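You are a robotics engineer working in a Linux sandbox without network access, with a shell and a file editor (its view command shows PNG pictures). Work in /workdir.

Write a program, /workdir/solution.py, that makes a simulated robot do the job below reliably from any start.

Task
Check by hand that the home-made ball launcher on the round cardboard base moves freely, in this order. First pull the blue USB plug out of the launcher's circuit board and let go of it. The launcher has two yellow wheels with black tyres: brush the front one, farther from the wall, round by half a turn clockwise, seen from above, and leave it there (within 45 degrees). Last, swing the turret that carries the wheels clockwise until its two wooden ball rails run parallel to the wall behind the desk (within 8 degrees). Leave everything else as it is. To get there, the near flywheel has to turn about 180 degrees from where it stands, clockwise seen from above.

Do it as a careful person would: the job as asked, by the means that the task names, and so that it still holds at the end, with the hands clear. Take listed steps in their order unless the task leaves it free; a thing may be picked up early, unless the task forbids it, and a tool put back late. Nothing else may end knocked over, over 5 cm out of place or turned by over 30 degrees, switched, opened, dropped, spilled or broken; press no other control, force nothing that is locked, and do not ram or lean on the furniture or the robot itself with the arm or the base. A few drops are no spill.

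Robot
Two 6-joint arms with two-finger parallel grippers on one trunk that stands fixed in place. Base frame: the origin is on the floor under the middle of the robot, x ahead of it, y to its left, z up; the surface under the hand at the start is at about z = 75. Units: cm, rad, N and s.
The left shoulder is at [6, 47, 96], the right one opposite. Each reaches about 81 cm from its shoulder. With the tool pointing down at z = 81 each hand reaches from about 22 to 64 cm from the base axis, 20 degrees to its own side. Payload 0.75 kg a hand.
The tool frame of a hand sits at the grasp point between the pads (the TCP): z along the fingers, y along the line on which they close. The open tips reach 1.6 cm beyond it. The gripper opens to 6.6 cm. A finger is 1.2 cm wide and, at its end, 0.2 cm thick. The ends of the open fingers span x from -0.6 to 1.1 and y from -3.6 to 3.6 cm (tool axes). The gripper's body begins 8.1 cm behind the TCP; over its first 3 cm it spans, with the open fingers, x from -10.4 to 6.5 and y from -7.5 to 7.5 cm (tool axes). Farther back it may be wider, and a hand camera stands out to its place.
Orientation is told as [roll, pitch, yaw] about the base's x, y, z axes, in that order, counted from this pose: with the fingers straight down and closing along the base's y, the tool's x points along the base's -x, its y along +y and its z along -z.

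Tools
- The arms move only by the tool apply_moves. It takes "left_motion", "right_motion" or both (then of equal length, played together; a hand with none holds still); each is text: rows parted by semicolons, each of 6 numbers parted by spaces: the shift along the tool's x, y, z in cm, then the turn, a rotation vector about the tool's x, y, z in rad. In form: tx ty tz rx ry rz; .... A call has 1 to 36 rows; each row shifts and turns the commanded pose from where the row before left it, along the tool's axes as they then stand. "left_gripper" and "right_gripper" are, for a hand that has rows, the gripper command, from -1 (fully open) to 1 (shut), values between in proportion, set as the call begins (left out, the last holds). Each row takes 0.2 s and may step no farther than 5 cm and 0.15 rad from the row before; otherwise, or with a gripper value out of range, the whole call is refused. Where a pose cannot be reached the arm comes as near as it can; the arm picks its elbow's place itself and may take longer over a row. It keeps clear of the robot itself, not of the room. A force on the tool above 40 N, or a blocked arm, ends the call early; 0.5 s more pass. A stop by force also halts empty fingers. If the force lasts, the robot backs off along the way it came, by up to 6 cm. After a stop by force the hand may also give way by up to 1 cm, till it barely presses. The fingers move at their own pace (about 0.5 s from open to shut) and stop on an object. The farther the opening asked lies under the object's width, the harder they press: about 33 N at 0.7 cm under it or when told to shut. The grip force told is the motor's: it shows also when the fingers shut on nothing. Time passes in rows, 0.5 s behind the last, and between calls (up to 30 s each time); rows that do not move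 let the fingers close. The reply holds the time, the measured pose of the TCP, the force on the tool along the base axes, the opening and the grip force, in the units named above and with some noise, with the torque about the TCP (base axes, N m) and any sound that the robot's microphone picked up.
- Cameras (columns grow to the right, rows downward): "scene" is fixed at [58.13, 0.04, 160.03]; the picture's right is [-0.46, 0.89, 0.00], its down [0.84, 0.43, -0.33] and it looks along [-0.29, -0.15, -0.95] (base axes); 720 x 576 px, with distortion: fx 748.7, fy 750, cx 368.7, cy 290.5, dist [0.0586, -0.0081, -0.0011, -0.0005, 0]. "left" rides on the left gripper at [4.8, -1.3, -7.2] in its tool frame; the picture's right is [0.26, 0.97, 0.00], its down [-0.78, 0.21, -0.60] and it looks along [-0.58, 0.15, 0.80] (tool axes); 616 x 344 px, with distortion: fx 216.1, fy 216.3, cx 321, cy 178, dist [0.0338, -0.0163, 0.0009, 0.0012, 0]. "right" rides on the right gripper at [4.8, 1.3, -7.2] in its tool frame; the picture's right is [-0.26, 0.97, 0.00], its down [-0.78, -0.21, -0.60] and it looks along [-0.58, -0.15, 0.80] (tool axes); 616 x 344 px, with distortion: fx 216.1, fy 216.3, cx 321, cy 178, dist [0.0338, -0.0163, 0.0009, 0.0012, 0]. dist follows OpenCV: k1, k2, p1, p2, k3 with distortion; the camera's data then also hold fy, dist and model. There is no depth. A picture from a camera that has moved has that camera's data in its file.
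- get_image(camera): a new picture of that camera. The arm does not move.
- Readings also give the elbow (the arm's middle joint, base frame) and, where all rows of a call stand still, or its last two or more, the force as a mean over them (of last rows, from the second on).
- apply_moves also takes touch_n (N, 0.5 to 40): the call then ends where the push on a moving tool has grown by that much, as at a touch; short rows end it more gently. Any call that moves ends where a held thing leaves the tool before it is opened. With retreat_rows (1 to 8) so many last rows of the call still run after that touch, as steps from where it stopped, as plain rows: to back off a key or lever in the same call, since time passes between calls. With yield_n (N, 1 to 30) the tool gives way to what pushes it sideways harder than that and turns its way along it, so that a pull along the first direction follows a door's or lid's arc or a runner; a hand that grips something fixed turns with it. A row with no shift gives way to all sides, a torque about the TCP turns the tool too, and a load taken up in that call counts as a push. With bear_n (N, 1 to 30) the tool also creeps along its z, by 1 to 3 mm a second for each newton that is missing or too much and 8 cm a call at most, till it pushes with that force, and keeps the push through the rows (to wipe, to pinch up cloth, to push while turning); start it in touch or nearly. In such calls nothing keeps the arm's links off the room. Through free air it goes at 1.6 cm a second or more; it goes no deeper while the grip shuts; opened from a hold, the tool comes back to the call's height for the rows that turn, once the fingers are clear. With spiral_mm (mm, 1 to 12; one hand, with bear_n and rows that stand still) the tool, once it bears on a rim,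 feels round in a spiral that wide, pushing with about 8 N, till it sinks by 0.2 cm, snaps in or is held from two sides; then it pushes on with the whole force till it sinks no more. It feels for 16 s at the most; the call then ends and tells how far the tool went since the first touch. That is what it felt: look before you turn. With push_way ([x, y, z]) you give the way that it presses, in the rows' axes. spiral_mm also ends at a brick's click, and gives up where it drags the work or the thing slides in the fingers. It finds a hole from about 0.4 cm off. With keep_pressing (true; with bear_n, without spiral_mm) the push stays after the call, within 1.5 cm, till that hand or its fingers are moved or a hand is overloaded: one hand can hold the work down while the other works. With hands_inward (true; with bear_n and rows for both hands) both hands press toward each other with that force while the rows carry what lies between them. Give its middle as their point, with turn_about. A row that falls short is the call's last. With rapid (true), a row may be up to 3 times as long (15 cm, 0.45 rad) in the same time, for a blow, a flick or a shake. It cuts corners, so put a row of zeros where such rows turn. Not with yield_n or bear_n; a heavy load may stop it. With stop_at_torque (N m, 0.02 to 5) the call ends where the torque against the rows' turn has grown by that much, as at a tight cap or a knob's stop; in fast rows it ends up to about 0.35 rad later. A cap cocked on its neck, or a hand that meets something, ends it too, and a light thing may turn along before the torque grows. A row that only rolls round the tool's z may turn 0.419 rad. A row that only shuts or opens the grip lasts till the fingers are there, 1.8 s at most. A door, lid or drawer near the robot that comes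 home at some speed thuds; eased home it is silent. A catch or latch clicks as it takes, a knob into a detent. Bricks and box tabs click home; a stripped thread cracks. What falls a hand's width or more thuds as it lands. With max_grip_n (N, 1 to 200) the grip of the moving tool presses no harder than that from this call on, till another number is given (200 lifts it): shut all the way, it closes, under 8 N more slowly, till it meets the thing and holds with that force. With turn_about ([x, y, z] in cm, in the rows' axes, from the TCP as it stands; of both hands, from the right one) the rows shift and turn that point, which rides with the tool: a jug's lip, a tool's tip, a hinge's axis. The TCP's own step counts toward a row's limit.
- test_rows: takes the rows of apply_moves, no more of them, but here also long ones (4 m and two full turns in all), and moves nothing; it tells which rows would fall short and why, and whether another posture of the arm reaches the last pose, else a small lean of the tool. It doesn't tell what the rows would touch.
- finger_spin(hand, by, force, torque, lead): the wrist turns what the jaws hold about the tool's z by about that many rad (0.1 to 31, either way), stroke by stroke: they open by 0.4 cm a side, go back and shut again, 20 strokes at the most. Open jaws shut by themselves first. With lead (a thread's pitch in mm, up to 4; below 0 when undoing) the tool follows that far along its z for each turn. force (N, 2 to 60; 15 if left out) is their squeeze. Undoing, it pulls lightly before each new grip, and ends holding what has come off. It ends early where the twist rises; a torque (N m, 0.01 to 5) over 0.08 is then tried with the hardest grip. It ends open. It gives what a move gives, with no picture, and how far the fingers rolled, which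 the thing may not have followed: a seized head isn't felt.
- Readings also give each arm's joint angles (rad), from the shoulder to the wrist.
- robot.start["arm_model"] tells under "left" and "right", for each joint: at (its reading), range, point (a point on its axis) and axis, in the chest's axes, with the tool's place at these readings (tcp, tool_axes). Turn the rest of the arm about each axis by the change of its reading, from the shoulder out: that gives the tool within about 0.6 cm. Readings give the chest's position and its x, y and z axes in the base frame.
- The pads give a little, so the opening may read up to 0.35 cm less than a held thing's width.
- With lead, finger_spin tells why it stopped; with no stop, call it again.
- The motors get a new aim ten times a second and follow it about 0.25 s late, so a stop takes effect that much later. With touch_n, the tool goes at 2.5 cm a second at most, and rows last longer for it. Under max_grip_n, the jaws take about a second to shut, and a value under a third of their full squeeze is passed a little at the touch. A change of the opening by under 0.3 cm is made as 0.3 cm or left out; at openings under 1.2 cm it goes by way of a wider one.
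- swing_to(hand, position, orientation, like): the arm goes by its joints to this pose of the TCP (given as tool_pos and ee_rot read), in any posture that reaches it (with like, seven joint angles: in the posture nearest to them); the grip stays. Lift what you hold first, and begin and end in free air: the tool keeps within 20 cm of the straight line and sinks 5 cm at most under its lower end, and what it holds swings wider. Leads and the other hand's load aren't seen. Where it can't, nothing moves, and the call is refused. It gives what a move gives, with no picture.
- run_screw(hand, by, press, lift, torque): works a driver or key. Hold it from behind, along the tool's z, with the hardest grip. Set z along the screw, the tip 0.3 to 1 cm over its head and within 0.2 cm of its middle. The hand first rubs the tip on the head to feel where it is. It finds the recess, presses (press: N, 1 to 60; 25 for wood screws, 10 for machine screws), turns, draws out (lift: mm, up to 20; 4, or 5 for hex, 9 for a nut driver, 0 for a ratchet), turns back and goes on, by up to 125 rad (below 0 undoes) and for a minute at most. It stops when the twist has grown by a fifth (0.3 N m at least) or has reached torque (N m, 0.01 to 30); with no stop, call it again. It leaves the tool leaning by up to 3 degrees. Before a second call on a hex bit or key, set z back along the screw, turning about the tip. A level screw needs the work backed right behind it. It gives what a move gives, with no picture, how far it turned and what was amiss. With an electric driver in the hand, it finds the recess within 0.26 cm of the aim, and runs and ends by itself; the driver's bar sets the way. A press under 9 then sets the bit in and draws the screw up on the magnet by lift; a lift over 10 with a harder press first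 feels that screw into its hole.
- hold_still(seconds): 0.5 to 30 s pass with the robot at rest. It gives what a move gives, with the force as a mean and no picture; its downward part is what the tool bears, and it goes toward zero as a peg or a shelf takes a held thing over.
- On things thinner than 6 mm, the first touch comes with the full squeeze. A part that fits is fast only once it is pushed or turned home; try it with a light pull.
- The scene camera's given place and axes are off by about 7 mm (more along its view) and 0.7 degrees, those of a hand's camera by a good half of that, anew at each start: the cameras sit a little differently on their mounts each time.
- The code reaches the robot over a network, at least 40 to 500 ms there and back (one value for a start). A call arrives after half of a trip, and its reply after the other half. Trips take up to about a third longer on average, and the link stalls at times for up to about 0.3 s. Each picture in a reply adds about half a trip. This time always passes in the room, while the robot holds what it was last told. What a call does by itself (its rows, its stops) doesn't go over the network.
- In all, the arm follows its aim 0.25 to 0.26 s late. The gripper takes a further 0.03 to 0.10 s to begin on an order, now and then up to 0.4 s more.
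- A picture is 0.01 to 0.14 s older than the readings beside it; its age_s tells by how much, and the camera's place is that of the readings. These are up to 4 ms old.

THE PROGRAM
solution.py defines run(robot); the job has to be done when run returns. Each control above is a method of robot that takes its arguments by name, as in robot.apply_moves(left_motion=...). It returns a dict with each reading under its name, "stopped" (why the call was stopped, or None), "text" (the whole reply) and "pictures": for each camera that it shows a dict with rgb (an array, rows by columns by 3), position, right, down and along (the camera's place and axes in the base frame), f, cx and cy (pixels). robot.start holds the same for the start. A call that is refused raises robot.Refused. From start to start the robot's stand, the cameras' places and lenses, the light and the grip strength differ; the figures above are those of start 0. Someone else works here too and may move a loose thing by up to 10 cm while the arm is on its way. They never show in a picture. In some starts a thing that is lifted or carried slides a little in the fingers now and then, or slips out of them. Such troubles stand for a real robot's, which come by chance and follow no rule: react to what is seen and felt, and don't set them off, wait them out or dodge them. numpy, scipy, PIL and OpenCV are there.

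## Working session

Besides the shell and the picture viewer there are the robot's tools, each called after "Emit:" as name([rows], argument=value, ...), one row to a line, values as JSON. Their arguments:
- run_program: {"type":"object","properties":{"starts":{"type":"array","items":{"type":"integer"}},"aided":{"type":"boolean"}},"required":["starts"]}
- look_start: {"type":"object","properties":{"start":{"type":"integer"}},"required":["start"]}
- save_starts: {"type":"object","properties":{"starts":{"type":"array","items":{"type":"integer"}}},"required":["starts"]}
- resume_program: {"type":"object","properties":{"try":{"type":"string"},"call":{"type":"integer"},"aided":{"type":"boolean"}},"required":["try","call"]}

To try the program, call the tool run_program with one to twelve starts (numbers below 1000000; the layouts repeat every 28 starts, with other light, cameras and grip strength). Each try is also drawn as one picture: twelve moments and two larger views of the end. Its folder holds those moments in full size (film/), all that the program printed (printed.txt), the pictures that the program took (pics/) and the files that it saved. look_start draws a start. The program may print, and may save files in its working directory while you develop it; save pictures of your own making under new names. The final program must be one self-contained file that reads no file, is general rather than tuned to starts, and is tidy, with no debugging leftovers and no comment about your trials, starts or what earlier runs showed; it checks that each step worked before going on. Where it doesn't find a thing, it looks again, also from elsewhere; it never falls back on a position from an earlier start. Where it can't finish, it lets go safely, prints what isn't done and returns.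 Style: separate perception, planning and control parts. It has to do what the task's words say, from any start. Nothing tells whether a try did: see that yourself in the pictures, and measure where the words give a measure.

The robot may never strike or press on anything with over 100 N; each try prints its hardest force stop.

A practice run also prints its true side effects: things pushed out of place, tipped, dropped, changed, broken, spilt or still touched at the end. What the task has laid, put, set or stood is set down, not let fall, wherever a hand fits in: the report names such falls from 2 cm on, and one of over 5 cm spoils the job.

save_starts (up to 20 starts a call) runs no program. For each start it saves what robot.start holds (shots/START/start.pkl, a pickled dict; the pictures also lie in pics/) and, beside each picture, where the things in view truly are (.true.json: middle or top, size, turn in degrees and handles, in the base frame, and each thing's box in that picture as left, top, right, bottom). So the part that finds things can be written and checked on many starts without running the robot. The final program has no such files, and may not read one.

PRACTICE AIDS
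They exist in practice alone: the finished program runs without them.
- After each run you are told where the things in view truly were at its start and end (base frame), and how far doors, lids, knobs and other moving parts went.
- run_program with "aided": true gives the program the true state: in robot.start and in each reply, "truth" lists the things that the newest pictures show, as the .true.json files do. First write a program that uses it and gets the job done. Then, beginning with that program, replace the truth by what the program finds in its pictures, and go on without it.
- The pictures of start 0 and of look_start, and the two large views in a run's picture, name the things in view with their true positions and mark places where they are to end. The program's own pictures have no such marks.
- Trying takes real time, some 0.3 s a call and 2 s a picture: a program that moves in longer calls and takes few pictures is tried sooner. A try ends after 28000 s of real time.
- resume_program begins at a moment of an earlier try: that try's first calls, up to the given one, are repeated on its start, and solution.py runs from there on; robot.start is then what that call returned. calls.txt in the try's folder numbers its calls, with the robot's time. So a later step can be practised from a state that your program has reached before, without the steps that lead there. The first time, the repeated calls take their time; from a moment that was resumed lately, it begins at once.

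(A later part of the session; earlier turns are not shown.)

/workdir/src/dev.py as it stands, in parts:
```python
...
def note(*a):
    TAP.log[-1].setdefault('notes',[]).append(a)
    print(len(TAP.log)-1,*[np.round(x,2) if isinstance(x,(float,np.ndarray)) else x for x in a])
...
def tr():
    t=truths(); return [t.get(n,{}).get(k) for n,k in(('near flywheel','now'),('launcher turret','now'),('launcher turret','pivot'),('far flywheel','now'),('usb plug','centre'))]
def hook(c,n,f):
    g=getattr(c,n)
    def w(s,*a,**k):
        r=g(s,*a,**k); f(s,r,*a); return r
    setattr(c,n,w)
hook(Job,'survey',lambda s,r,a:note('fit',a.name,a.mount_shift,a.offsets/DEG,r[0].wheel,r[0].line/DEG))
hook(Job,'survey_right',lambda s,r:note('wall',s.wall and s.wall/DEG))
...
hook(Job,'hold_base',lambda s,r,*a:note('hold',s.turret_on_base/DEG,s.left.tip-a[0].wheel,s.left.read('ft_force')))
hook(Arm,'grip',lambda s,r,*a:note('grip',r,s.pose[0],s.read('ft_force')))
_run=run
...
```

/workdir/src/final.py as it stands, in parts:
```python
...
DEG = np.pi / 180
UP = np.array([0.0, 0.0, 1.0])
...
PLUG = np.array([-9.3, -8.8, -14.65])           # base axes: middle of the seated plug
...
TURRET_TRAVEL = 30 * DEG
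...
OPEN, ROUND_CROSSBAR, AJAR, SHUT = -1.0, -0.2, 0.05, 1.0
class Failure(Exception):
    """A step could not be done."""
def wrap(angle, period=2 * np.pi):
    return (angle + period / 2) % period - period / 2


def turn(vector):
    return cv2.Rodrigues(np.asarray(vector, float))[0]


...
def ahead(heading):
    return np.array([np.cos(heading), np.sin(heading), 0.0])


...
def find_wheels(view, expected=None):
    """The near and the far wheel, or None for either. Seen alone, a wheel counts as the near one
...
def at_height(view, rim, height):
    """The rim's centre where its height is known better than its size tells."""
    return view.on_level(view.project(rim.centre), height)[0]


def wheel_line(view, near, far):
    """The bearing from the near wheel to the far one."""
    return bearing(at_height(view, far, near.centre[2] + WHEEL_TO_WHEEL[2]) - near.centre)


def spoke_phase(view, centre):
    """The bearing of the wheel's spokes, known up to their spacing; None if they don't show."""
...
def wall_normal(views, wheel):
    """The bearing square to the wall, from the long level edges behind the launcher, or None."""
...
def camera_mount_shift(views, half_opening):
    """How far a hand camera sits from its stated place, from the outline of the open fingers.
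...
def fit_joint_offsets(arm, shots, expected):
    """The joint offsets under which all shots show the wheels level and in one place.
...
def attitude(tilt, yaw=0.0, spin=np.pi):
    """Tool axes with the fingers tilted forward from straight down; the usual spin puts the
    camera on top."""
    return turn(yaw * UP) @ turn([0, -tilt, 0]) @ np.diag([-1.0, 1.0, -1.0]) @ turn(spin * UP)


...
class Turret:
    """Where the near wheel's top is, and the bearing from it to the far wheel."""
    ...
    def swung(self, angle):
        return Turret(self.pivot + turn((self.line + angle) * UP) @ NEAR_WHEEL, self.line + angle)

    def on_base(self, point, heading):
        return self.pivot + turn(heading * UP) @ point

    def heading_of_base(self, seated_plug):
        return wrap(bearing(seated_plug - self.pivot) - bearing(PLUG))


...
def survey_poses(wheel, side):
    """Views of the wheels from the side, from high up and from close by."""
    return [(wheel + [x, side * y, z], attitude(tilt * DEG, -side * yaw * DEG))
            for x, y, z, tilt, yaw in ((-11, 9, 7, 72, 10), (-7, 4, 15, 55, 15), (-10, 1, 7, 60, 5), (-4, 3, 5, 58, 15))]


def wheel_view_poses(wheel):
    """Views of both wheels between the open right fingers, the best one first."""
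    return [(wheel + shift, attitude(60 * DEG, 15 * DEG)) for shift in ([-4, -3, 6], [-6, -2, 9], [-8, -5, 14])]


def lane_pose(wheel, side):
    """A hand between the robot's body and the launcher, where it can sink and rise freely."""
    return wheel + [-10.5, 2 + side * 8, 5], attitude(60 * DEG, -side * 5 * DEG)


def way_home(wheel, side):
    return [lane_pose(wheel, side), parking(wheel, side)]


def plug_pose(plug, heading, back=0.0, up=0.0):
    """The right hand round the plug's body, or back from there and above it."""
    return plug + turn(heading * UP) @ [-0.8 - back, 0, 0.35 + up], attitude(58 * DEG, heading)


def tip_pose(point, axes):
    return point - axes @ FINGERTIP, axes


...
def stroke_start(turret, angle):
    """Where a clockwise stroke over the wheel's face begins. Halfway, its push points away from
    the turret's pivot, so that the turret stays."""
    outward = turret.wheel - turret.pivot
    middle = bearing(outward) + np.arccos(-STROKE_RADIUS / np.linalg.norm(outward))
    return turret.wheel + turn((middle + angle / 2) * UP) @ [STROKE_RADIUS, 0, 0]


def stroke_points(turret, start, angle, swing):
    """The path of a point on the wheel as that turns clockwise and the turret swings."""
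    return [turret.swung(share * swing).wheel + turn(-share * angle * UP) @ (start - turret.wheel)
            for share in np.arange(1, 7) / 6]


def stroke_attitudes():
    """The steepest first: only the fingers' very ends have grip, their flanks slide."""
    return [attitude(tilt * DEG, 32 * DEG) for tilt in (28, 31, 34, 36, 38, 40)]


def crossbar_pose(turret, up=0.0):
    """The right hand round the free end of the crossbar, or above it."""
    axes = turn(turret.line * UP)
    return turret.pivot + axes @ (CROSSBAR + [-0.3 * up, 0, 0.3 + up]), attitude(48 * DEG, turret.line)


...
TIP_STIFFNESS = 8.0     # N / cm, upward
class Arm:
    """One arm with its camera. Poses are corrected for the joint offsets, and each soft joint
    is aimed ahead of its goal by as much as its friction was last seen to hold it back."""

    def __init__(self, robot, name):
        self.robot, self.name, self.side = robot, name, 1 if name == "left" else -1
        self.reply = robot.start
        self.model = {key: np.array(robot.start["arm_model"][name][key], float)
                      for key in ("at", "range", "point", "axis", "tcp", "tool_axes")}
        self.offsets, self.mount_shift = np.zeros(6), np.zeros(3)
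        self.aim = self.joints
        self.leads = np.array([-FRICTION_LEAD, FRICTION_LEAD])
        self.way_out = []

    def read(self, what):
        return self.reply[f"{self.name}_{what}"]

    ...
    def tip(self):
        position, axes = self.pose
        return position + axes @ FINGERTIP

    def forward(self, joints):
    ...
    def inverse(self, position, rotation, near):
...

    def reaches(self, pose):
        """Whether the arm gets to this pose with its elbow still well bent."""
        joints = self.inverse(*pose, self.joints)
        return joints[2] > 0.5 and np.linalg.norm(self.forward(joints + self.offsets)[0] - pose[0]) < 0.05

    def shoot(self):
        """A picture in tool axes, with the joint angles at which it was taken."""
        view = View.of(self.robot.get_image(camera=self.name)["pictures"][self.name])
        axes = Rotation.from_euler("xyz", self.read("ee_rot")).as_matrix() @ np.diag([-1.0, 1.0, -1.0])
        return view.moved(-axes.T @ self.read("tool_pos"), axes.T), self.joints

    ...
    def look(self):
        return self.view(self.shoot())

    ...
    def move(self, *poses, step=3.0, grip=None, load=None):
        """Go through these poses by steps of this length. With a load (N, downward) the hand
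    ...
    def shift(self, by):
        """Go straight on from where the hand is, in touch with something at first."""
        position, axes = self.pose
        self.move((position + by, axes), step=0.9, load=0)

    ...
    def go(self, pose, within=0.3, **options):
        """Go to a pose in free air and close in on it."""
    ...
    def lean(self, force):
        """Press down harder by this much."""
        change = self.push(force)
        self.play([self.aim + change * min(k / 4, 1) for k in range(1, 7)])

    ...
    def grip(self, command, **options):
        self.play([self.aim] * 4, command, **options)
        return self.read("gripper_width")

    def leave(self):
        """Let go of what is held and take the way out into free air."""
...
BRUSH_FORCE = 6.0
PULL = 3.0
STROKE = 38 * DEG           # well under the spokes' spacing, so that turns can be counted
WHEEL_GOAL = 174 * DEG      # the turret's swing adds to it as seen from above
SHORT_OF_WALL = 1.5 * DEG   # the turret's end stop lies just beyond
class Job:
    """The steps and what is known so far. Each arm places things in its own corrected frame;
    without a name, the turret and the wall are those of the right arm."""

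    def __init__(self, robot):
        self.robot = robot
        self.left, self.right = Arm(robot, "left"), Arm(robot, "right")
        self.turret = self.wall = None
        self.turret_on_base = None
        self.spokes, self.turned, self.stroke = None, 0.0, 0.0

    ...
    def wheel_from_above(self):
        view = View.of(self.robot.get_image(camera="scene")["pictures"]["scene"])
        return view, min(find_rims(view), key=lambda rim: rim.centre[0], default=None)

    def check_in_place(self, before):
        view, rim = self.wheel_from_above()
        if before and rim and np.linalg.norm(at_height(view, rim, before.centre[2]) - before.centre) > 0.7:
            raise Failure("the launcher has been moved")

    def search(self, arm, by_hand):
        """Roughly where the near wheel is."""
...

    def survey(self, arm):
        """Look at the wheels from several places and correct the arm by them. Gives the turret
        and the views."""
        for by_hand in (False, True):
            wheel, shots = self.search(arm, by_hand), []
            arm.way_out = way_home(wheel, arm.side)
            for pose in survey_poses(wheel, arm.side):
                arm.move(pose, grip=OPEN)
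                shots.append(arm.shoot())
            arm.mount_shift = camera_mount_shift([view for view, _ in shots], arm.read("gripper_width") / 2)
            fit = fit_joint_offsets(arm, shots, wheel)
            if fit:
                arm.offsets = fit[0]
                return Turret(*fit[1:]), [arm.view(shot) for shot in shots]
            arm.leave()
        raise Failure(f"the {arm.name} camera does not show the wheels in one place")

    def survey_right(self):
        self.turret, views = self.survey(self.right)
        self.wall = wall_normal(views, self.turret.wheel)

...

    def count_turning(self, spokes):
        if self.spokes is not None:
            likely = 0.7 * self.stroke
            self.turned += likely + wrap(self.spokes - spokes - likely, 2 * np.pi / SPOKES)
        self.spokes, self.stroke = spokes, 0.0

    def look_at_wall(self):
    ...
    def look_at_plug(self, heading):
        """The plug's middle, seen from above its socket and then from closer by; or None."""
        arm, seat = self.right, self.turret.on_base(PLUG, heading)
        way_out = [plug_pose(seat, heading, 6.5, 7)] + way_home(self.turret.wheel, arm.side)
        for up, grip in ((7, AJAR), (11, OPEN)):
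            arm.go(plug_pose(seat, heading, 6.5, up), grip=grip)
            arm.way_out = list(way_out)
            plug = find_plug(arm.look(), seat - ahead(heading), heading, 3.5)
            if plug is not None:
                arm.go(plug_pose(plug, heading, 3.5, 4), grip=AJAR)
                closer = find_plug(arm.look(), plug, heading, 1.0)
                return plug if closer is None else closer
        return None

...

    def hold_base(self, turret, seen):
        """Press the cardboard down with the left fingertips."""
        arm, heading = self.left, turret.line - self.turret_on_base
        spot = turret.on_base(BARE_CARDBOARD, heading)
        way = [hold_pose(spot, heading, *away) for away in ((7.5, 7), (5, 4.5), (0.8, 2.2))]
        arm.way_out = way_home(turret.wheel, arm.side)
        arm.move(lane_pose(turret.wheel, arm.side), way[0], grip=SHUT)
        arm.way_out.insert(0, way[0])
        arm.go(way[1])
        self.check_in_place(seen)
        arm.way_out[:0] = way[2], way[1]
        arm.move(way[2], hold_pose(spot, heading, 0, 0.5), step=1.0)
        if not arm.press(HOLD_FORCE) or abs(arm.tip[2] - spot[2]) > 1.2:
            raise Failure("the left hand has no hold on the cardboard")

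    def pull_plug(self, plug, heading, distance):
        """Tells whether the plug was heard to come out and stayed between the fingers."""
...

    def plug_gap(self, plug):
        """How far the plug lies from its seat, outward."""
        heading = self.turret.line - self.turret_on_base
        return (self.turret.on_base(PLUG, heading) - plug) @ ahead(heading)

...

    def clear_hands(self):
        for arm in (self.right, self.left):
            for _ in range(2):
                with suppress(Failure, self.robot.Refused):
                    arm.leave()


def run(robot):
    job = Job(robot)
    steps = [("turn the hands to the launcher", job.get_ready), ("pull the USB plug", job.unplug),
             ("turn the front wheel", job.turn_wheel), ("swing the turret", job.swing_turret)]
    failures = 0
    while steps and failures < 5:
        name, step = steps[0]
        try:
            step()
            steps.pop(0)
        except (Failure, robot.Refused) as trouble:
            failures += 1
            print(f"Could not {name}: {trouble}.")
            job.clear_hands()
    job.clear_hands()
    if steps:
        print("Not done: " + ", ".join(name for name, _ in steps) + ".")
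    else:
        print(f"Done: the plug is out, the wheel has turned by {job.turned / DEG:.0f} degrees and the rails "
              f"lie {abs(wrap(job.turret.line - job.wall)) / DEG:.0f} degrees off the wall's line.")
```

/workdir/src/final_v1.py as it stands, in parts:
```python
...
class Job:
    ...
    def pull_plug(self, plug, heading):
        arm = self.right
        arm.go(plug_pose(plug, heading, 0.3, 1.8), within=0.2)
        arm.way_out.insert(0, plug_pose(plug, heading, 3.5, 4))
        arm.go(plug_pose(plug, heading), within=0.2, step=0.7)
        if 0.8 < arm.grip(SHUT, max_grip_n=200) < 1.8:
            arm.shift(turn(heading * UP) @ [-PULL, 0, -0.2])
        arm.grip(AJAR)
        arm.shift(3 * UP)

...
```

```bash
cd /workdir; cp src/final.py src/final_v2.py; python - <<'E'
import re
s=open('src/final.py').read()
def rep(a,b,n=1):
    global s
    assert s.count(a)==n,(s.count(a),a)
    s=s.replace(a,b)
rep('''    """Views of the wheels from the side, from high up and from close by."""
    return [(wheel + [x, side * y, z], attitude(tilt * DEG, -side * yaw * DEG))
            for x, y, z, tilt, yaw in ((-11, 9, 7, 72, 10), (-7, 4, 15, 55, 15), (-10, 1, 7, 60, 5), (-4, 3, 5, 58, 15))]


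def wheel_view_poses(wheel):
    """Views of both wheels between the open right fingers, the best one first."""
    return [(wheel + shift, attitude(60 * DEG, 15 * DEG)) for shift in ([-4, -3, 6], [-6, -2, 9], [-8, -5, 14])]
''','''    """Views of the wheels from the side, from high up and from the front, all well clear of them."""
    return [(wheel + [x, side * y, z], attitude(tilt * DEG, -side * yaw * DEG))
            for x, y, z, tilt, yaw in ((-11, 9, 7, 72, 10), (-7, 4, 15, 55, 15), (-10, 1, 7, 60, 5))]


def wheel_view_poses(wheel, side):
    """Views of both wheels between the open fingers and past the feed tube, the best one first."""
    yaw = (10 - side * 5) * DEG
    return [(wheel + turn(yaw * UP) @ [x, side * y, z], attitude(60 * DEG, yaw))
            for x, y, z in ((-4.6, 1.9, 6), (-6.3, 0.4, 9), (-9, 2.8, 14))]
''')
rep('''def stroke_attitudes():
    """The steepest first: only the fingers' very ends have grip, their flanks slide."""
    return [attitude(tilt * DEG, 32 * DEG) for tilt in (28, 31, 34, 36, 38, 40)]
''','''def stroke_attitudes(side):
    """The steepest first: only the fingers' very ends have grip, their flanks slide. The left
    hand comes straighter from the front, to stay off the feed tube."""
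    return [attitude(tilt * DEG, (9 - side * 23) * DEG) for tilt in (30, 33, 36, 38)]
''')
rep('''    def reaches(self, pose):
        """Whether the arm gets to this pose with its elbow still well bent."""
        joints = self.inverse(*pose, self.joints)
        return joints[2] > 0.5 and np.linalg.norm(self.forward(joints + self.offsets)[0] - pose[0]) < 0.05
''','''    def bend(self, pose):
        """How far the elbow is still bent at this pose; zero if it is out of reach."""
        joints = self.inverse(*pose, self.joints)
        return joints[2] * (np.linalg.norm(self.forward(joints + self.offsets)[0] - pose[0]) < 0.05)
''')
rep('''        self.way_out = []

    def read(self''','''        self.way_out = []
        self.turret = None

    def read(self''')
rep('''    """One arm with its camera. Poses are corrected for the joint offsets, and each soft joint
    is aimed ahead of its goal by as much as its friction was last seen to hold it back."""''',
'''    """One arm with its camera and the turret as that sees it. Poses are corrected for the joint
    offsets, and each soft joint is aimed ahead of its goal by as much as its friction was last
    seen to hold it back."""''')
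rep('''    """The steps and what is known so far. Each arm places things in its own corrected frame;
    without a name, the turret and the wall are those of the right arm."""''',
'''    """The steps and what is known so far. Each arm places things in its own corrected frame;
    the wall is in that of the right arm."""''')
rep('''        self.turret = self.wall = None
        self.turret_on_base = None
''','''        self.wall = self.turret_on_base = None
''')
a=s.index('    def survey(self, arm):'); b=s.index('    def count_turning')
s=s[:a]+'''    def calibrate(self, arm, wheel, poses, shots):
        """Add shots from these poses and correct the arm by all of them. Tells whether they agree."""
        for pose in poses:
            arm.move(pose, grip=OPEN)
            shots.append(arm.shoot())
        arm.mount_shift = camera_mount_shift([view for view, _ in shots], arm.read("gripper_width") / 2)
        fit = fit_joint_offsets(arm, shots, wheel)
        if fit:
            arm.offsets, arm.turret = fit[0], Turret(*fit[1:])
        return fit is not None

    def survey(self, arm):
        """Find the turret, first from a distance and then from close by."""
        for by_hand in (False, True):
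            wheel, shots = self.search(arm, by_hand), []
            arm.way_out = way_home(wheel, arm.side)
            found = self.calibrate(arm, wheel, survey_poses(wheel, arm.side), shots)
            wheel = arm.turret.wheel if found else wheel + 2 * UP
            if self.calibrate(arm, wheel, wheel_view_poses(wheel, arm.side)[:1], shots):
                if arm is self.right:
                    self.wall = wall_normal([arm.view(shot) for shot in shots], arm.turret.wheel)
                return
            arm.leave()
        raise Failure(f"the {arm.name} camera does not show the wheels in one place")

    def look_at_wheels(self, arm):
        """Bring the turret and the count of the near wheel's turning up to date."""
        for _ in range(2):
            for pose in wheel_view_poses(arm.turret.wheel, arm.side):
                arm.move(pose, grip=OPEN)
                arm.way_out = way_home(arm.turret.wheel, arm.side)
                view = arm.look()
                near, far = find_wheels(view)
                phase = far and spoke_phase(view, near.centre)
                if phase is not None:
                    arm.turret = Turret(at_height(view, near, arm.turret.wheel[2]), wheel_line(view, near, far))
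                    return self.count_turning(phase - arm.turret.line)
            arm.leave()
            self.survey(arm)
        raise Failure("the wheel's spokes are not to be seen")

'''+s[b:]
rep('''self.wall = wall_normal(views, self.turret.wheel)''','''self.wall = wall_normal(views, self.right.turret.wheel)''')
rep('''        arm, seat = self.right, self.turret.on_base(PLUG, heading)
        way_out = [plug_pose(seat, heading, 6.5, 7)] + way_home(self.turret.wheel, arm.side)''',
'''        arm = self.right
        seat = arm.turret.on_base(PLUG, heading)
        way_out = [plug_pose(seat, heading, 6.5, 7)] + way_home(arm.turret.wheel, arm.side)''')
rep('''    def hold_base(self, turret, seen):
        """Press the cardboard down with the left fingertips."""
        arm, heading = self.left, turret.line - self.turret_on_base
''','''    def hold_base(self, seen):
        """Press the cardboard down with the left fingertips."""
        arm, turret = self.left, self.left.turret
        heading = turret.line - self.turret_on_base
''')
a=s.index('    def plug_gap(self'); b=s.index('    def clear_hands')
s=s[:a]+'''    def plug_gap(self, plug, heading):
        """How far the plug lies from its seat, outward."""
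        return (self.right.turret.on_base(PLUG, heading) - plug) @ ahead(heading)

    def unplug(self):
        arm, seen = self.right, self.wheel_from_above()[1]
        self.survey(self.left)
        self.left.leave()
        self.survey(arm)
        arm.move(lane_pose(arm.turret.wheel, arm.side))
        self.check_in_place(seen)
        if self.turret_on_base is None:
            plug = self.look_at_plug(arm.turret.line - TURRET_TRAVEL / 2)
            if plug is None:
                raise Failure("the plug is not to be seen")
            self.turret_on_base = arm.turret.line - arm.turret.heading_of_base(plug)
        heading = arm.turret.line - self.turret_on_base
        self.hold_base(seen)
        plug = self.look_at_plug(heading)
        if plug is None:
            raise Failure("the plug is not to be seen")
        came_out = self.pull_plug(plug, heading, np.clip(PULL - self.plug_gap(plug, heading), 1, PULL))
        plug = self.look_at_plug(heading)
        self.left.leave()
        arm.move(*arm.way_out[:-1])
        self.look_at_wheels(arm)
        if not (came_out if plug is None else self.plug_gap(plug, heading) > 0.6 * PULL):
            raise Failure("the plug has not come clear of its socket")

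    def brush(self, arm, angle, swing):
        """One stroke of the shut fingertips, to turn the wheel clockwise by this angle."""
        turret = arm.turret
        start, choices = stroke_start(turret, angle), stroke_attitudes(arm.side)
        axes = next((axes for axes in choices if arm.bend(tip_pose(start, axes)) > EASY_BEND), choices[-1])
        arm.move(tip_pose(start + 3 * UP, axes), grip=SHUT)
        arm.way_out.insert(0, tip_pose(start + 3 * UP, axes))
        arm.go(tip_pose(start + 1.8 * UP, axes), within=0.4, step=0.7)
        arm.move(tip_pose(start + 0.5 * UP, axes), step=0.5)
        arm.lean(BRUSH_FORCE + TIP_STIFFNESS * np.clip(arm.tip[2] - start[2], 0, 1))
        self.stroke = angle
        arm.move(*[tip_pose(point, arm.pose[1]) for point in stroke_points(turret, arm.tip, angle, swing)],
                 step=0.7, load=BRUSH_FORCE)
        arm.shift(2 * UP)

    def turn_wheel(self):
        """Stroke by stroke, with the arm that has to stretch less; each stroke also leads the
        turret back to where it stood."""
        idle, arm = sorted((self.left, self.right), key=lambda arm: arm.bend(
            tip_pose(stroke_start(arm.turret, STROKE), stroke_attitudes(arm.side)[-1])))
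        idle.leave()
        self.look_at_wheels(arm)
        line = arm.turret.line
        for _ in range(10):
            if abs(WHEEL_GOAL - self.turned) < 10 * DEG:
                return
            self.brush(arm, np.clip(WHEEL_GOAL - self.turned, -STROKE, STROKE),
                       np.clip(line - arm.turret.line, -3 * DEG, 3 * DEG))
            self.look_at_wheels(arm)
        if abs(WHEEL_GOAL - self.turned) > 25 * DEG:
            raise Failure(f"the wheel has turned by {self.turned / DEG:.0f} degrees")

    def swing(self, angle):
        """Take the crossbar's free end and lead it round the pivot by this angle."""
        arm, turret = self.right, self.right.turret
        arm.move(crossbar_pose(turret, 7), grip=ROUND_CROSSBAR)
        arm.way_out.insert(0, crossbar_pose(turret, 7))
        arm.go(crossbar_pose(turret, 2.5))
        arm.go(crossbar_pose(turret), within=0.3, step=0.7)
        if 1.2 < arm.grip(SHUT, max_grip_n=10) < 2.6:
            arm.turret = turret.swung(angle)
            arm.move(*[crossbar_pose(turret.swung(a)) for a in np.linspace(0, angle, 9)[1:]], step=0.7, load=0)
        arm.grip(ROUND_CROSSBAR)
        arm.shift(3 * UP)
        arm.move(crossbar_pose(arm.turret, 8))

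    def swing_turret(self):
        arm = self.right
        self.left.leave()
        if self.wall is None:
            self.look_at_wall()
        self.look_at_wheels(arm)
        for _ in range(3):
            angle = wrap(self.wall + SHORT_OF_WALL - arm.turret.line)
            if abs(angle) < 2.5 * DEG:
                return
            self.swing(angle)
            self.look_at_wheels(arm)
        if abs(wrap(self.wall - arm.turret.line)) > 5 * DEG:
            raise Failure("the rails do not stay parallel to the wall")

'''+s[b:]
rep('job.turret.line','job.right.turret.line')
rep('''STROKE = 38 * DEG ''','''EASY_BEND = 0.85            # a straighter arm moves jerkily and misreads forces
STROKE = 38 * DEG ''')
open('src/final.py','w').write(s)
d=open('src/dev.py').read()
a=d.index("hook(Job,'survey',"); b=d.index("hook(Arm,'grip'")
d=d[:a]+'''hook(Job,'calibrate',lambda s,r,a,*x:note('fit',a.name,a.mount_shift,r,a.offsets/DEG,a.turret and a.turret.wheel,a.turret and a.turret.line/DEG))
hook(Job,'survey',lambda s,r,a:note('wall',s.wall and s.wall/DEG))
hook(Job,'look_at_wheels',lambda s,r,a:note('wheels',a.name,s.turned/DEG,a.turret.wheel,'off wall',(a.turret.line-(s.wall or 0))/DEG,'true',tr()[:4]))
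hook(Job,'look_at_plug',lambda s,r,*a:note('plug',None if r is None else r-s.right.turret.wheel,'true',tr()[1:3],tr()[4]))
hook(Job,'hold_base',lambda s,r,*a:note('hold',s.turret_on_base/DEG,s.left.tip-s.left.turret.wheel,s.left.read('ft_force')))
'''+d[b:]
open('src/dev.py','w').write(d)
E
cat src/final.py src/dev.py > solution.py; python -m pyflakes src/final.py 2>&1 | head; python -c "import solution"
```

```text
python3.13: No module named pyflakes
```

Emit:
run_program(starts=[2,5,4], aided=true)

```text
start 2: the program ran to its end; ended at 236 s after 126 calls; force stops 0; side effects: none; picture: runs/023_start2/film.png
truly, at the start (base frame, cm): usb plug middle [50.3, -0.9, 76.7], turned -90.0 degrees; near flywheel middle [53.1, 5.1, 90.0], turned to -0.0 degrees (shut 0.0, open 360.0); launcher turret middle [54.3, 17.1, 97.4], turned to 20.0 degrees (shut 0.0, open 30.0); jumper wire middle [42.3, 12.7, 74.6]; jumper wire middle [42.0, 13.6, 74.1]; jumper wire middle [47.9, 11.5, 76.6]; jumper wire middle [52.0, -1.9, 83.2]; jumper wire middle [51.5, -0.7, 83.3]; jumper wire middle [47.5, 15.1, 75.9]; jumper wire middle [52.9, 4.8, 81.0]; jumper wire middle [46.8, 17.7, 75.2]; jumper wire middle [50.2, -9.2, 75.5]; jumper wire middle [48.6, 3.1, 75.8]; jumper wire middle [49.2, 0.0, 77.6]; jumper wire middle [48.4, 0.1, 76.3]; far flywheel middle [63.0, 8.6, 90.2], turned to -0.0 degrees (shut 0.0, open 360.0)
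truly, at the end (base frame, cm): usb plug middle [47.2, -1.3, 76.2], turned -92.0 degrees; near flywheel middle [52.4, 6.8, 90.0], turned to -170.8 degrees (shut 0.0, open 360.0); launcher turret middle [56.8, 18.0, 97.4], turned to 4.8 degrees (shut 0.0, open 30.0); jumper wire middle [50.5, 0.3, 83.3]; jumper wire middle [51.1, -1.1, 82.9]; jumper wire middle [46.8, 17.8, 75.2]; jumper wire middle [47.4, 15.1, 75.9]; jumper wire middle [42.0, 12.6, 74.8]; string of hot glue middle [49.2, 26.3, 75.3], turned -90.0 degrees; jumper wire middle [41.9, 13.7, 74.0]; jumper wire middle [48.8, -0.4, 77.5]; jumper wire middle [49.8, -9.2, 75.5]; jumper wire middle [47.7, 11.5, 76.6]; jumper wire middle [48.1, 0.1, 76.2]; jumper wire middle [52.6, 4.8, 81.0]; jumper wire middle [54.1, -11.1, 76.2]
truly, parts that move: near flywheel turns from 0 (shut) to 360 (open) degrees: -0 at the start, -170.8 to -0 on the way, -170.8 at the end; launcher turret turns from 0 (shut) to 30 (open) degrees: 20 at the start, 4.8 to 20.5 on the way, 4.8 at the end; far flywheel turns from 0 (shut) to 360 (open) degrees: -0 at the start, -0.1 to -0 on the way, -0.1 at the end
12 fit left [-0.65  0.16 -0.19] True [ 0.01  0.72  0.47  0.74  0.99 -0.09] [52.34  4.98 90.09] 19.52
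14 fit left [-0.65  0.16 -0.19] True [ 0.01  0.99  0.3   0.95  0.9  -0.12] [52.37  4.9  89.84] 19.61
14 wall None
22 fit right [ 0.45 -0.04 -0.21] True [-0.01  0.67  0.86 -0.03  1.96 -0.09] [52.09  4.86 90.06] 19.56
24 fit right [ 0.45 -0.04 -0.21] True [-0.01  0.63  0.88 -0.03  1.97 -0.19] [52.09  4.85 90.05] 19.6
24 wall 0.9
31 plug [ -3.33  -6.01 -14.65] true [20.0, [59.6, 7.9, 84.8]] [50.3, -0.9, 76.7]
38 hold 21.11 [ -1.85  10.14 -15.43] [2.3, -2.4, 30.2]
42 plug [ -3.19  -6.04 -14.65] true [20.0, [59.6, 7.9, 84.8]] [50.3, -0.9, 76.7]
47 grip 1.26 [47.93 -1.22 75.88] [3.2, 7.9, 0.0]
48 HEARD pop
49 grip 3.14 [45.09 -1.35 75.77] [3.2, 3.8, -5.4]
55 plug [ -6.45  -6.3  -14.65] true [20.0, [59.6, 7.8, 84.8]] [47.4, -1.0, 76.3]
60 wheels right 0.0 [52.06  4.77 90.05] off wall 18.5 true [0.0, 20.0, [59.6, 7.8, 84.8], 0.0]
63 wheels left -1.86 [52.34  4.78 89.84] off wall 18.63 true [0.0, 20.0, [59.6, 7.8, 84.8], 0.0]
71 wheels left 28.85 [52.24  4.99 89.84] off wall 17.4 true [-30.1, 18.8, [59.6, 7.8, 84.8], 0.0]
79 wheels left 65.77 [52.23  4.94 89.84] off wall 17.64 true [-67.7, 19.0, [59.6, 7.8, 84.8], 0.0]
87 wheels left 92.7 [52.24  4.89 89.84] off wall 17.7 true [-94.2, 19.2, [59.6, 7.8, 84.8], 0.0]
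95 wheels left 129.05 [52.33  4.89 89.84] off wall 17.73 true [-131.0, 19.2, [59.6, 7.8, 84.8], 0.0]
103 wheels left 158.02 [52.15  5.15 89.84] off wall 16.06 true [-159.6, 17.5, [59.6, 7.8, 84.8], 0.0]
111 wheels left 169.23 [52.39  4.79 89.84] off wall 18.31 true [-170.7, 19.8, [59.6, 7.8, 84.8], 0.0]
114 wheels right 170.15 [52.03  4.8  90.05] off wall 18.3 true [-170.7, 19.8, [59.6, 7.8, 84.8], 0.0]
119 grip 1.99 [54.24 -3.54 87.05] [-7.4, -9.1, 4.1]
121 grip 3.98 [51.02 -1.69 87.14] [-11.7, -20.0, 1.8]
125 wheels right 170.12 [51.25  6.62 90.05] off wall 2.58 true [-170.8, 4.8, [59.4, 7.7, 84.8], -0.1]
Done: the plug is out, the wheel has turned by 170 degrees and the rails lie 3 degrees off the wall's line.

start 5: the program ran to its end; ended at 286 s after 177 calls; force stops 0; side effects: none; picture: runs/023_start5/film.png
truly, at the start (base frame, cm): usb plug middle [50.3, -0.9, 76.7], turned -90.0 degrees; near flywheel middle [53.1, 5.1, 90.0], turned to -0.0 degrees (shut 0.0, open 360.0); launcher turret middle [54.3, 17.1, 97.4], turned to 20.0 degrees (shut 0.0, open 30.0); jumper wire middle [42.3, 12.7, 74.6]; jumper wire middle [42.0, 13.6, 74.1]; jumper wire middle [47.9, 11.5, 76.6]; jumper wire middle [47.5, 15.1, 75.9]; jumper wire middle [46.8, 17.7, 75.2]; jumper wire middle [51.5, -0.7, 83.3]; jumper wire middle [52.9, 4.8, 81.0]; jumper wire middle [52.0, -1.9, 83.2]; far flywheel middle [63.0, 8.6, 90.2], turned to -0.0 degrees (shut 0.0, open 360.0); jumper wire middle [48.6, 3.1, 75.8]; jumper wire middle [49.2, 0.0, 77.6]; jumper wire middle [48.4, 0.1, 76.3]; AA battery middle [57.4, 18.8, 76.6], turned -92.0 degrees
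truly, at the end (base frame, cm): usb plug middle [45.5, -0.9, 76.2], turned -87.0 degrees; near flywheel middle [51.5, 6.2, 90.0], turned to -168.7 degrees (shut 0.0, open 360.0); launcher turret middle [56.1, 17.4, 97.4], turned to 8.5 degrees (shut 0.0, open 30.0); jumper wire middle [49.8, -1.4, 82.9]; jumper wire middle [49.3, 0.0, 83.3]; jumper wire middle [41.4, 13.1, 75.5]; jumper wire middle [46.9, 18.5, 75.4]; jumper wire middle [47.1, 15.2, 75.9]; jumper wire middle [41.4, 14.0, 74.0]; string of hot glue middle [49.2, 26.3, 75.3], turned -90.0 degrees; jumper wire middle [47.8, -9.2, 75.5]; jumper wire middle [47.1, 11.7, 76.8]; jumper wire middle [47.5, -0.2, 77.5]; jumper wire middle [52.0, -11.3, 76.4]; jumper wire middle [46.9, 0.4, 76.2]; jumper wire middle [51.6, 4.6, 81.0]
truly, parts that move: near flywheel turns from 0 (shut) to 360 (open) degrees: -0 at the start, -168.7 to 0.4 on the way, -168.7 at the end; launcher turret turns from 0 (shut) to 30 (open) degrees: 20 at the start, 8.5 to 21.3 on the way, 8.5 at the end; far flywheel turns from 0 (shut) to 360 (open) degrees: -0 at the start, -0 to 0.2 on the way, 0.2 at the end
 84.8]] [50.3, -0.9, 76.7]
39 hold 20.17 [ -2.21  10.29 -15.5 ] [2.4, 0.4, 32.5]
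44 plug [ -2.97  -5.93 -14.65] true [20.0, [59.6, 7.9, 84.8]] [50.3, -0.9, 76.7]
47 grip 1.23 [49.92 -1.59 76.76] [-10.2, -17.8, 8.1]
49 grip 3.11 [47.86 -1.78 76.83] [-1.5, -2.7, 0.1]
54 plug [ -5.07  -6.1  -14.65] true [20.0, [58.6, 7.1, 84.8]] [48.3, -1.0, 76.7]
59 wheels right 0.0 [52.43  4.17 91.02] off wall 14.93 true [0.1, 20.0, [58.6, 7.1, 84.8], 0.1]
Could not pull the USB plug: the plug has not come clear of its socket.
68 fit left [-0.2   0.18  0.17] True [ 0.01  1.35  0.58 -0.59  2.4  -0.87] [50.81  5.33 89.46] 15.87
70 fit left [-0.19  0.19  0.2 ] True [ 0.01  1.68  0.21 -0.45  2.33 -0.84] [50.92  5.1  89.33] 15.9
70 wall -0.35
78 fit right [-0.55 -0.32  0.19] True [-0.01  0.29  0.12 -1.41 -0.58  0.64] [52.31  4.2  91.1 ] 15.17
80 fit right [-0.56 -0.32  0.22] True [-0.01  0.33  0.22 -1.41 -0.59  0.64] [52.34  4.19 90.92] 15.1
80 wall 0.82
89 hold 20.17 [ -1.43  10.15 -15.5 ] [-2.7, 2.6, 30.7]
93 plug [ -3.87  -5.9  -14.65] true [20.0, [58.6, 7.1, 84.8]] [48.3, -1.0, 76.7]
96 grip 1.23 [47.7  -1.55 76.67] [-10.3, -14.0, 8.3]
97 HEARD pop
98 grip 3.15 [45.32 -1.38 76.32] [-0.6, -1.5, 2.0]
103 plug [ -7.12  -5.77 -14.65] true [20.0, [58.6, 7.1, 84.8]] [45.5, -0.7, 76.2]
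108 wheels right -0.18 [52.27  4.13 90.92] off wall 14.03 true [0.1, 20.0, [58.6, 7.1, 84.8], 0.1]
111 wheels left -1.68 [50.96  5.11 89.33] off wall 14.99 true [0.1, 20.0, [58.6, 7.1, 84.8], 0.1]
119 wheels left 30.12 [50.95  5.07 89.33] off wall 15.24 true [-31.1, 20.1, [58.6, 7.1, 84.8], 0.1]
127 wheels left 63.45 [50.95  5.17 89.33] off wall 14.47 true [-65.1, 19.4, [58.6, 7.1, 84.8], 0.1]
135 wheels left 91.8 [50.87  5.24 89.33] off wall 13.44 true [-93.0, 18.5, [58.6, 7.1, 84.8], 0.1]
144 wheels left 122.66 [50.92  5.39 89.33] off wall 13.29 true [-124.4, 18.1, [58.6, 7.1, 84.8], 0.2]
154 wheels left 154.27 [50.92  5.35 89.33] off wall 12.85 true [-155.4, 17.8, [58.6, 7.1, 84.8], 0.2]
162 wheels left 167.6 [50.96  5.11 89.33] off wall 14.23 true [-168.6, 19.2, [58.6, 7.1, 84.8], 0.2]
165 wheels right 167.41 [52.36  4.21 90.92] off wall 13.22 true [-168.6, 19.2, [58.6, 7.1, 84.8], 0.2]
170 grip 1.99 [53.68 -4.31 87.85] [-10.6, -12.4, 1.9]
172 grip 3.99 [51.66 -3.02 87.88] [-0.2, -0.8, 0.5]
176 wheels right 168.37 [52.1   5.56 90.92] off wall 2.48 true [-168.7, 8.5, [58.5, 7.1, 84.8], 0.2]
Done: the plug is out, the wheel has turned by 168 degrees and the rails lie 2 degrees off the wall's line.

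start 4: the program ran to its end; ended at 264 s after 169 calls; force stops 0; side effects: none; picture: runs/023_start4/film.png
truly, at the start (base frame, cm): usb plug middle [50.3, -5.9, 76.7], turned -90.0 degrees; near flywheel middle [53.1, 0.1, 90.0], turned to -0.0 degrees (shut 0.0, open 360.0); launcher turret middle [54.3, 12.1, 97.4], turned to 20.0 degrees (shut 0.0, open 30.0); jumper wire middle [42.3, 7.7, 74.6]; jumper wire middle [42.0, 8.6, 74.1]; jumper wire middle [47.9, 6.5, 76.6]; jumper wire middle [47.5, 10.1, 75.9]; jumper wire middle [46.8, 12.7, 75.2]; jumper wire middle [52.9, -0.2, 81.0]; jumper wire middle [51.5, -5.7, 83.3]; jumper wire middle [52.0, -6.9, 83.2]; hot glue stick middle [56.8, -23.9, 76.3], turned -16.0 degrees; hot glue stick middle [57.1, -22.7, 76.3], turned -16.0 degrees; jumper wire middle [48.6, -1.9, 75.8]; far flywheel middle [63.0, 3.6, 90.2], turned to -0.0 degrees (shut 0.0, open 360.0); hot glue stick middle [57.4, -21.5, 76.3], turned -16.0 degrees
truly, at the end (base frame, cm): usb plug middle [45.1, -5.9, 76.2], turned -88.0 degrees; near flywheel middle [51.2, 0.8, 90.0], turned to -172.7 degrees (shut 0.0, open 360.0); launcher turret middle [55.7, 12.0, 97.4], turned to 10.2 degrees (shut 0.0, open 30.0); jumper wire middle [49.3, -6.6, 82.9]; jumper wire middle [48.8, -5.2, 83.3]; jumper wire middle [41.3, 8.0, 74.9]; jumper wire middle [48.1, 15.1, 75.7]; jumper wire middle [47.0, -14.2, 75.5]; jumper wire middle [41.4, 9.3, 74.0]; jumper wire middle [47.0, 10.2, 75.9]; jumper wire middle [47.0, -5.3, 77.5]; jumper wire middle [47.0, 6.7, 76.6]; jumper wire middle [51.2, -16.5, 76.3]; jumper wire middle [46.4, -4.7, 76.2]; jumper wire middle [51.2, -0.6, 81.0]; jumper wire middle [46.8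, -1.8, 75.8]
truly, parts that move: near flywheel turns from 0 (shut) to 360 (open) degrees: -0 at the start, -172.7 to 2.3 on the way, -172.7 at the end; launcher turret turns from 0 (shut) to 30 (open) degrees: 20 at the start, 10.2 to 20 on the way, 10.2 at the end; far flywheel turns from 0 (shut) to 360 (open) degrees: -0 at the start, -0.2 to -0 on the way, -0.2 at the end
01] [53.13  0.01 91.08] 20.07
24 wall 0.15
30 plug [ -2.9   -5.8  -14.65] true [20.0, [59.6, 2.9, 84.8]] [50.3, -5.9, 76.7]
40 hold 20.74 [ -2.06  10.17 -15.41] [-0.6, 0.2, 33.1]
44 plug [ -3.08  -5.87 -14.65] true [20.0, [59.6, 2.9, 84.8]] [50.3, -5.9, 76.7]
47 grip 1.24 [49.37 -5.83 76.94] [-9.0, -12.1, 7.6]
49 grip 3.13 [47.36 -6.01 77.  ] [3.5, 6.2, -1.9]
54 plug [ -5.13  -6.05 -14.65] true [19.6, [58.5, 2.0, 84.8]] [48.3, -6.1, 76.7]
59 wheels right 0.0 [51.79 -0.25 91.08] off wall 14.45 true [0.0, 19.6, [58.5, 2.0, 84.8], 0.0]
Could not pull the USB plug: the plug has not come clear of its socket.
68 fit left [ 0.42 -0.08 -0.57] True [ 0.01  0.71  0.3  -0.42  1.34  0.93] [51.28  0.3  90.41] 14.85
70 fit left [ 0.42 -0.08 -0.58] True [ 0.01  0.71  0.21 -0.51  1.46  1.14] [51.36  0.24 90.47] 15.04
70 wall 0.15
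78 fit right [-0.36 -0.16  0.3 ] True [-0.01  0.3  -0.01  0.57 -0.27  0.01] [51.89 -0.33 91.03] 14.58
80 fit right [-0.36 -0.16  0.3 ] True [-0.01  0.59 -0.11  0.49 -0.29  0.09] [51.95 -0.25 90.82] 14.53
80 wall 1.28
91 hold 20.74 [ -1.04  10.43 -15.48] [1.5, -1.7, 30.0]
95 plug [ -4.02  -5.86 -14.65] true [19.6, [58.5, 2.0, 84.8]] [48.3, -6.1, 76.7]
99 grip 1.24 [47.13 -5.84 76.48] [-3.3, -3.3, 5.7]
100 HEARD pop
101 grip 3.13 [44.87 -5.71 76.36] [0.2, 3.0, 0.8]
107 plug [ -6.99  -5.84 -14.65] true [19.6, [58.3, 1.8, 84.8]] [45.6, -6.0, 76.2]
112 wheels right 0.74 [51.67 -0.28 90.82] off wall 12.28 true [0.0, 19.6, [58.3, 1.8, 84.8], 0.0]
114 wheels right -0.13 [51.73 -0.31 90.82] off wall 12.2 true [0.0, 19.6, [58.3, 1.8, 84.8], 0.0]
122 wheels right 30.09 [51.59 -0.2  90.82] off wall 11.52 true [-30.7, 19.0, [58.3, 1.8, 84.8], 0.0]
130 wheels right 69.77 [51.66 -0.22 90.82] off wall 11.47 true [-69.6, 18.9, [58.3, 1.8, 84.8], 0.0]
139 wheels right 106.13 [51.71 -0.08 90.82] off wall 11.18 true [-106.1, 18.6, [58.3, 1.8, 84.8], 0.0]
147 wheels right 141.23 [51.59  0.02 90.82] off wall 10.02 true [-140.7, 17.5, [58.3, 1.8, 84.8], 0.0]
155 wheels right 172.28 [51.68 -0.04 90.82] off wall 10.86 true [-172.7, 18.3, [58.3, 1.8, 84.8], -0.2]
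157 wheels right 172.12 [51.73 -0.07 90.82] off wall 10.73 true [-172.7, 18.3, [58.3, 1.8, 84.8], -0.2]
162 grip 1.98 [52.73 -8.51 87.87] [-9.0, -8.6, 2.8]
164 grip 3.98 [51.23 -7.69 87.88] [1.8, 1.3, 0.1]
168 wheels right 172.4 [51.27  0.84 90.82] off wall 2.58 true [-172.7, 10.2, [58.2, 1.7, 84.8], -0.2]
Done: the plug is out, the wheel has turned by 172 degrees and the rails lie 3 degrees off the wall's line.
```

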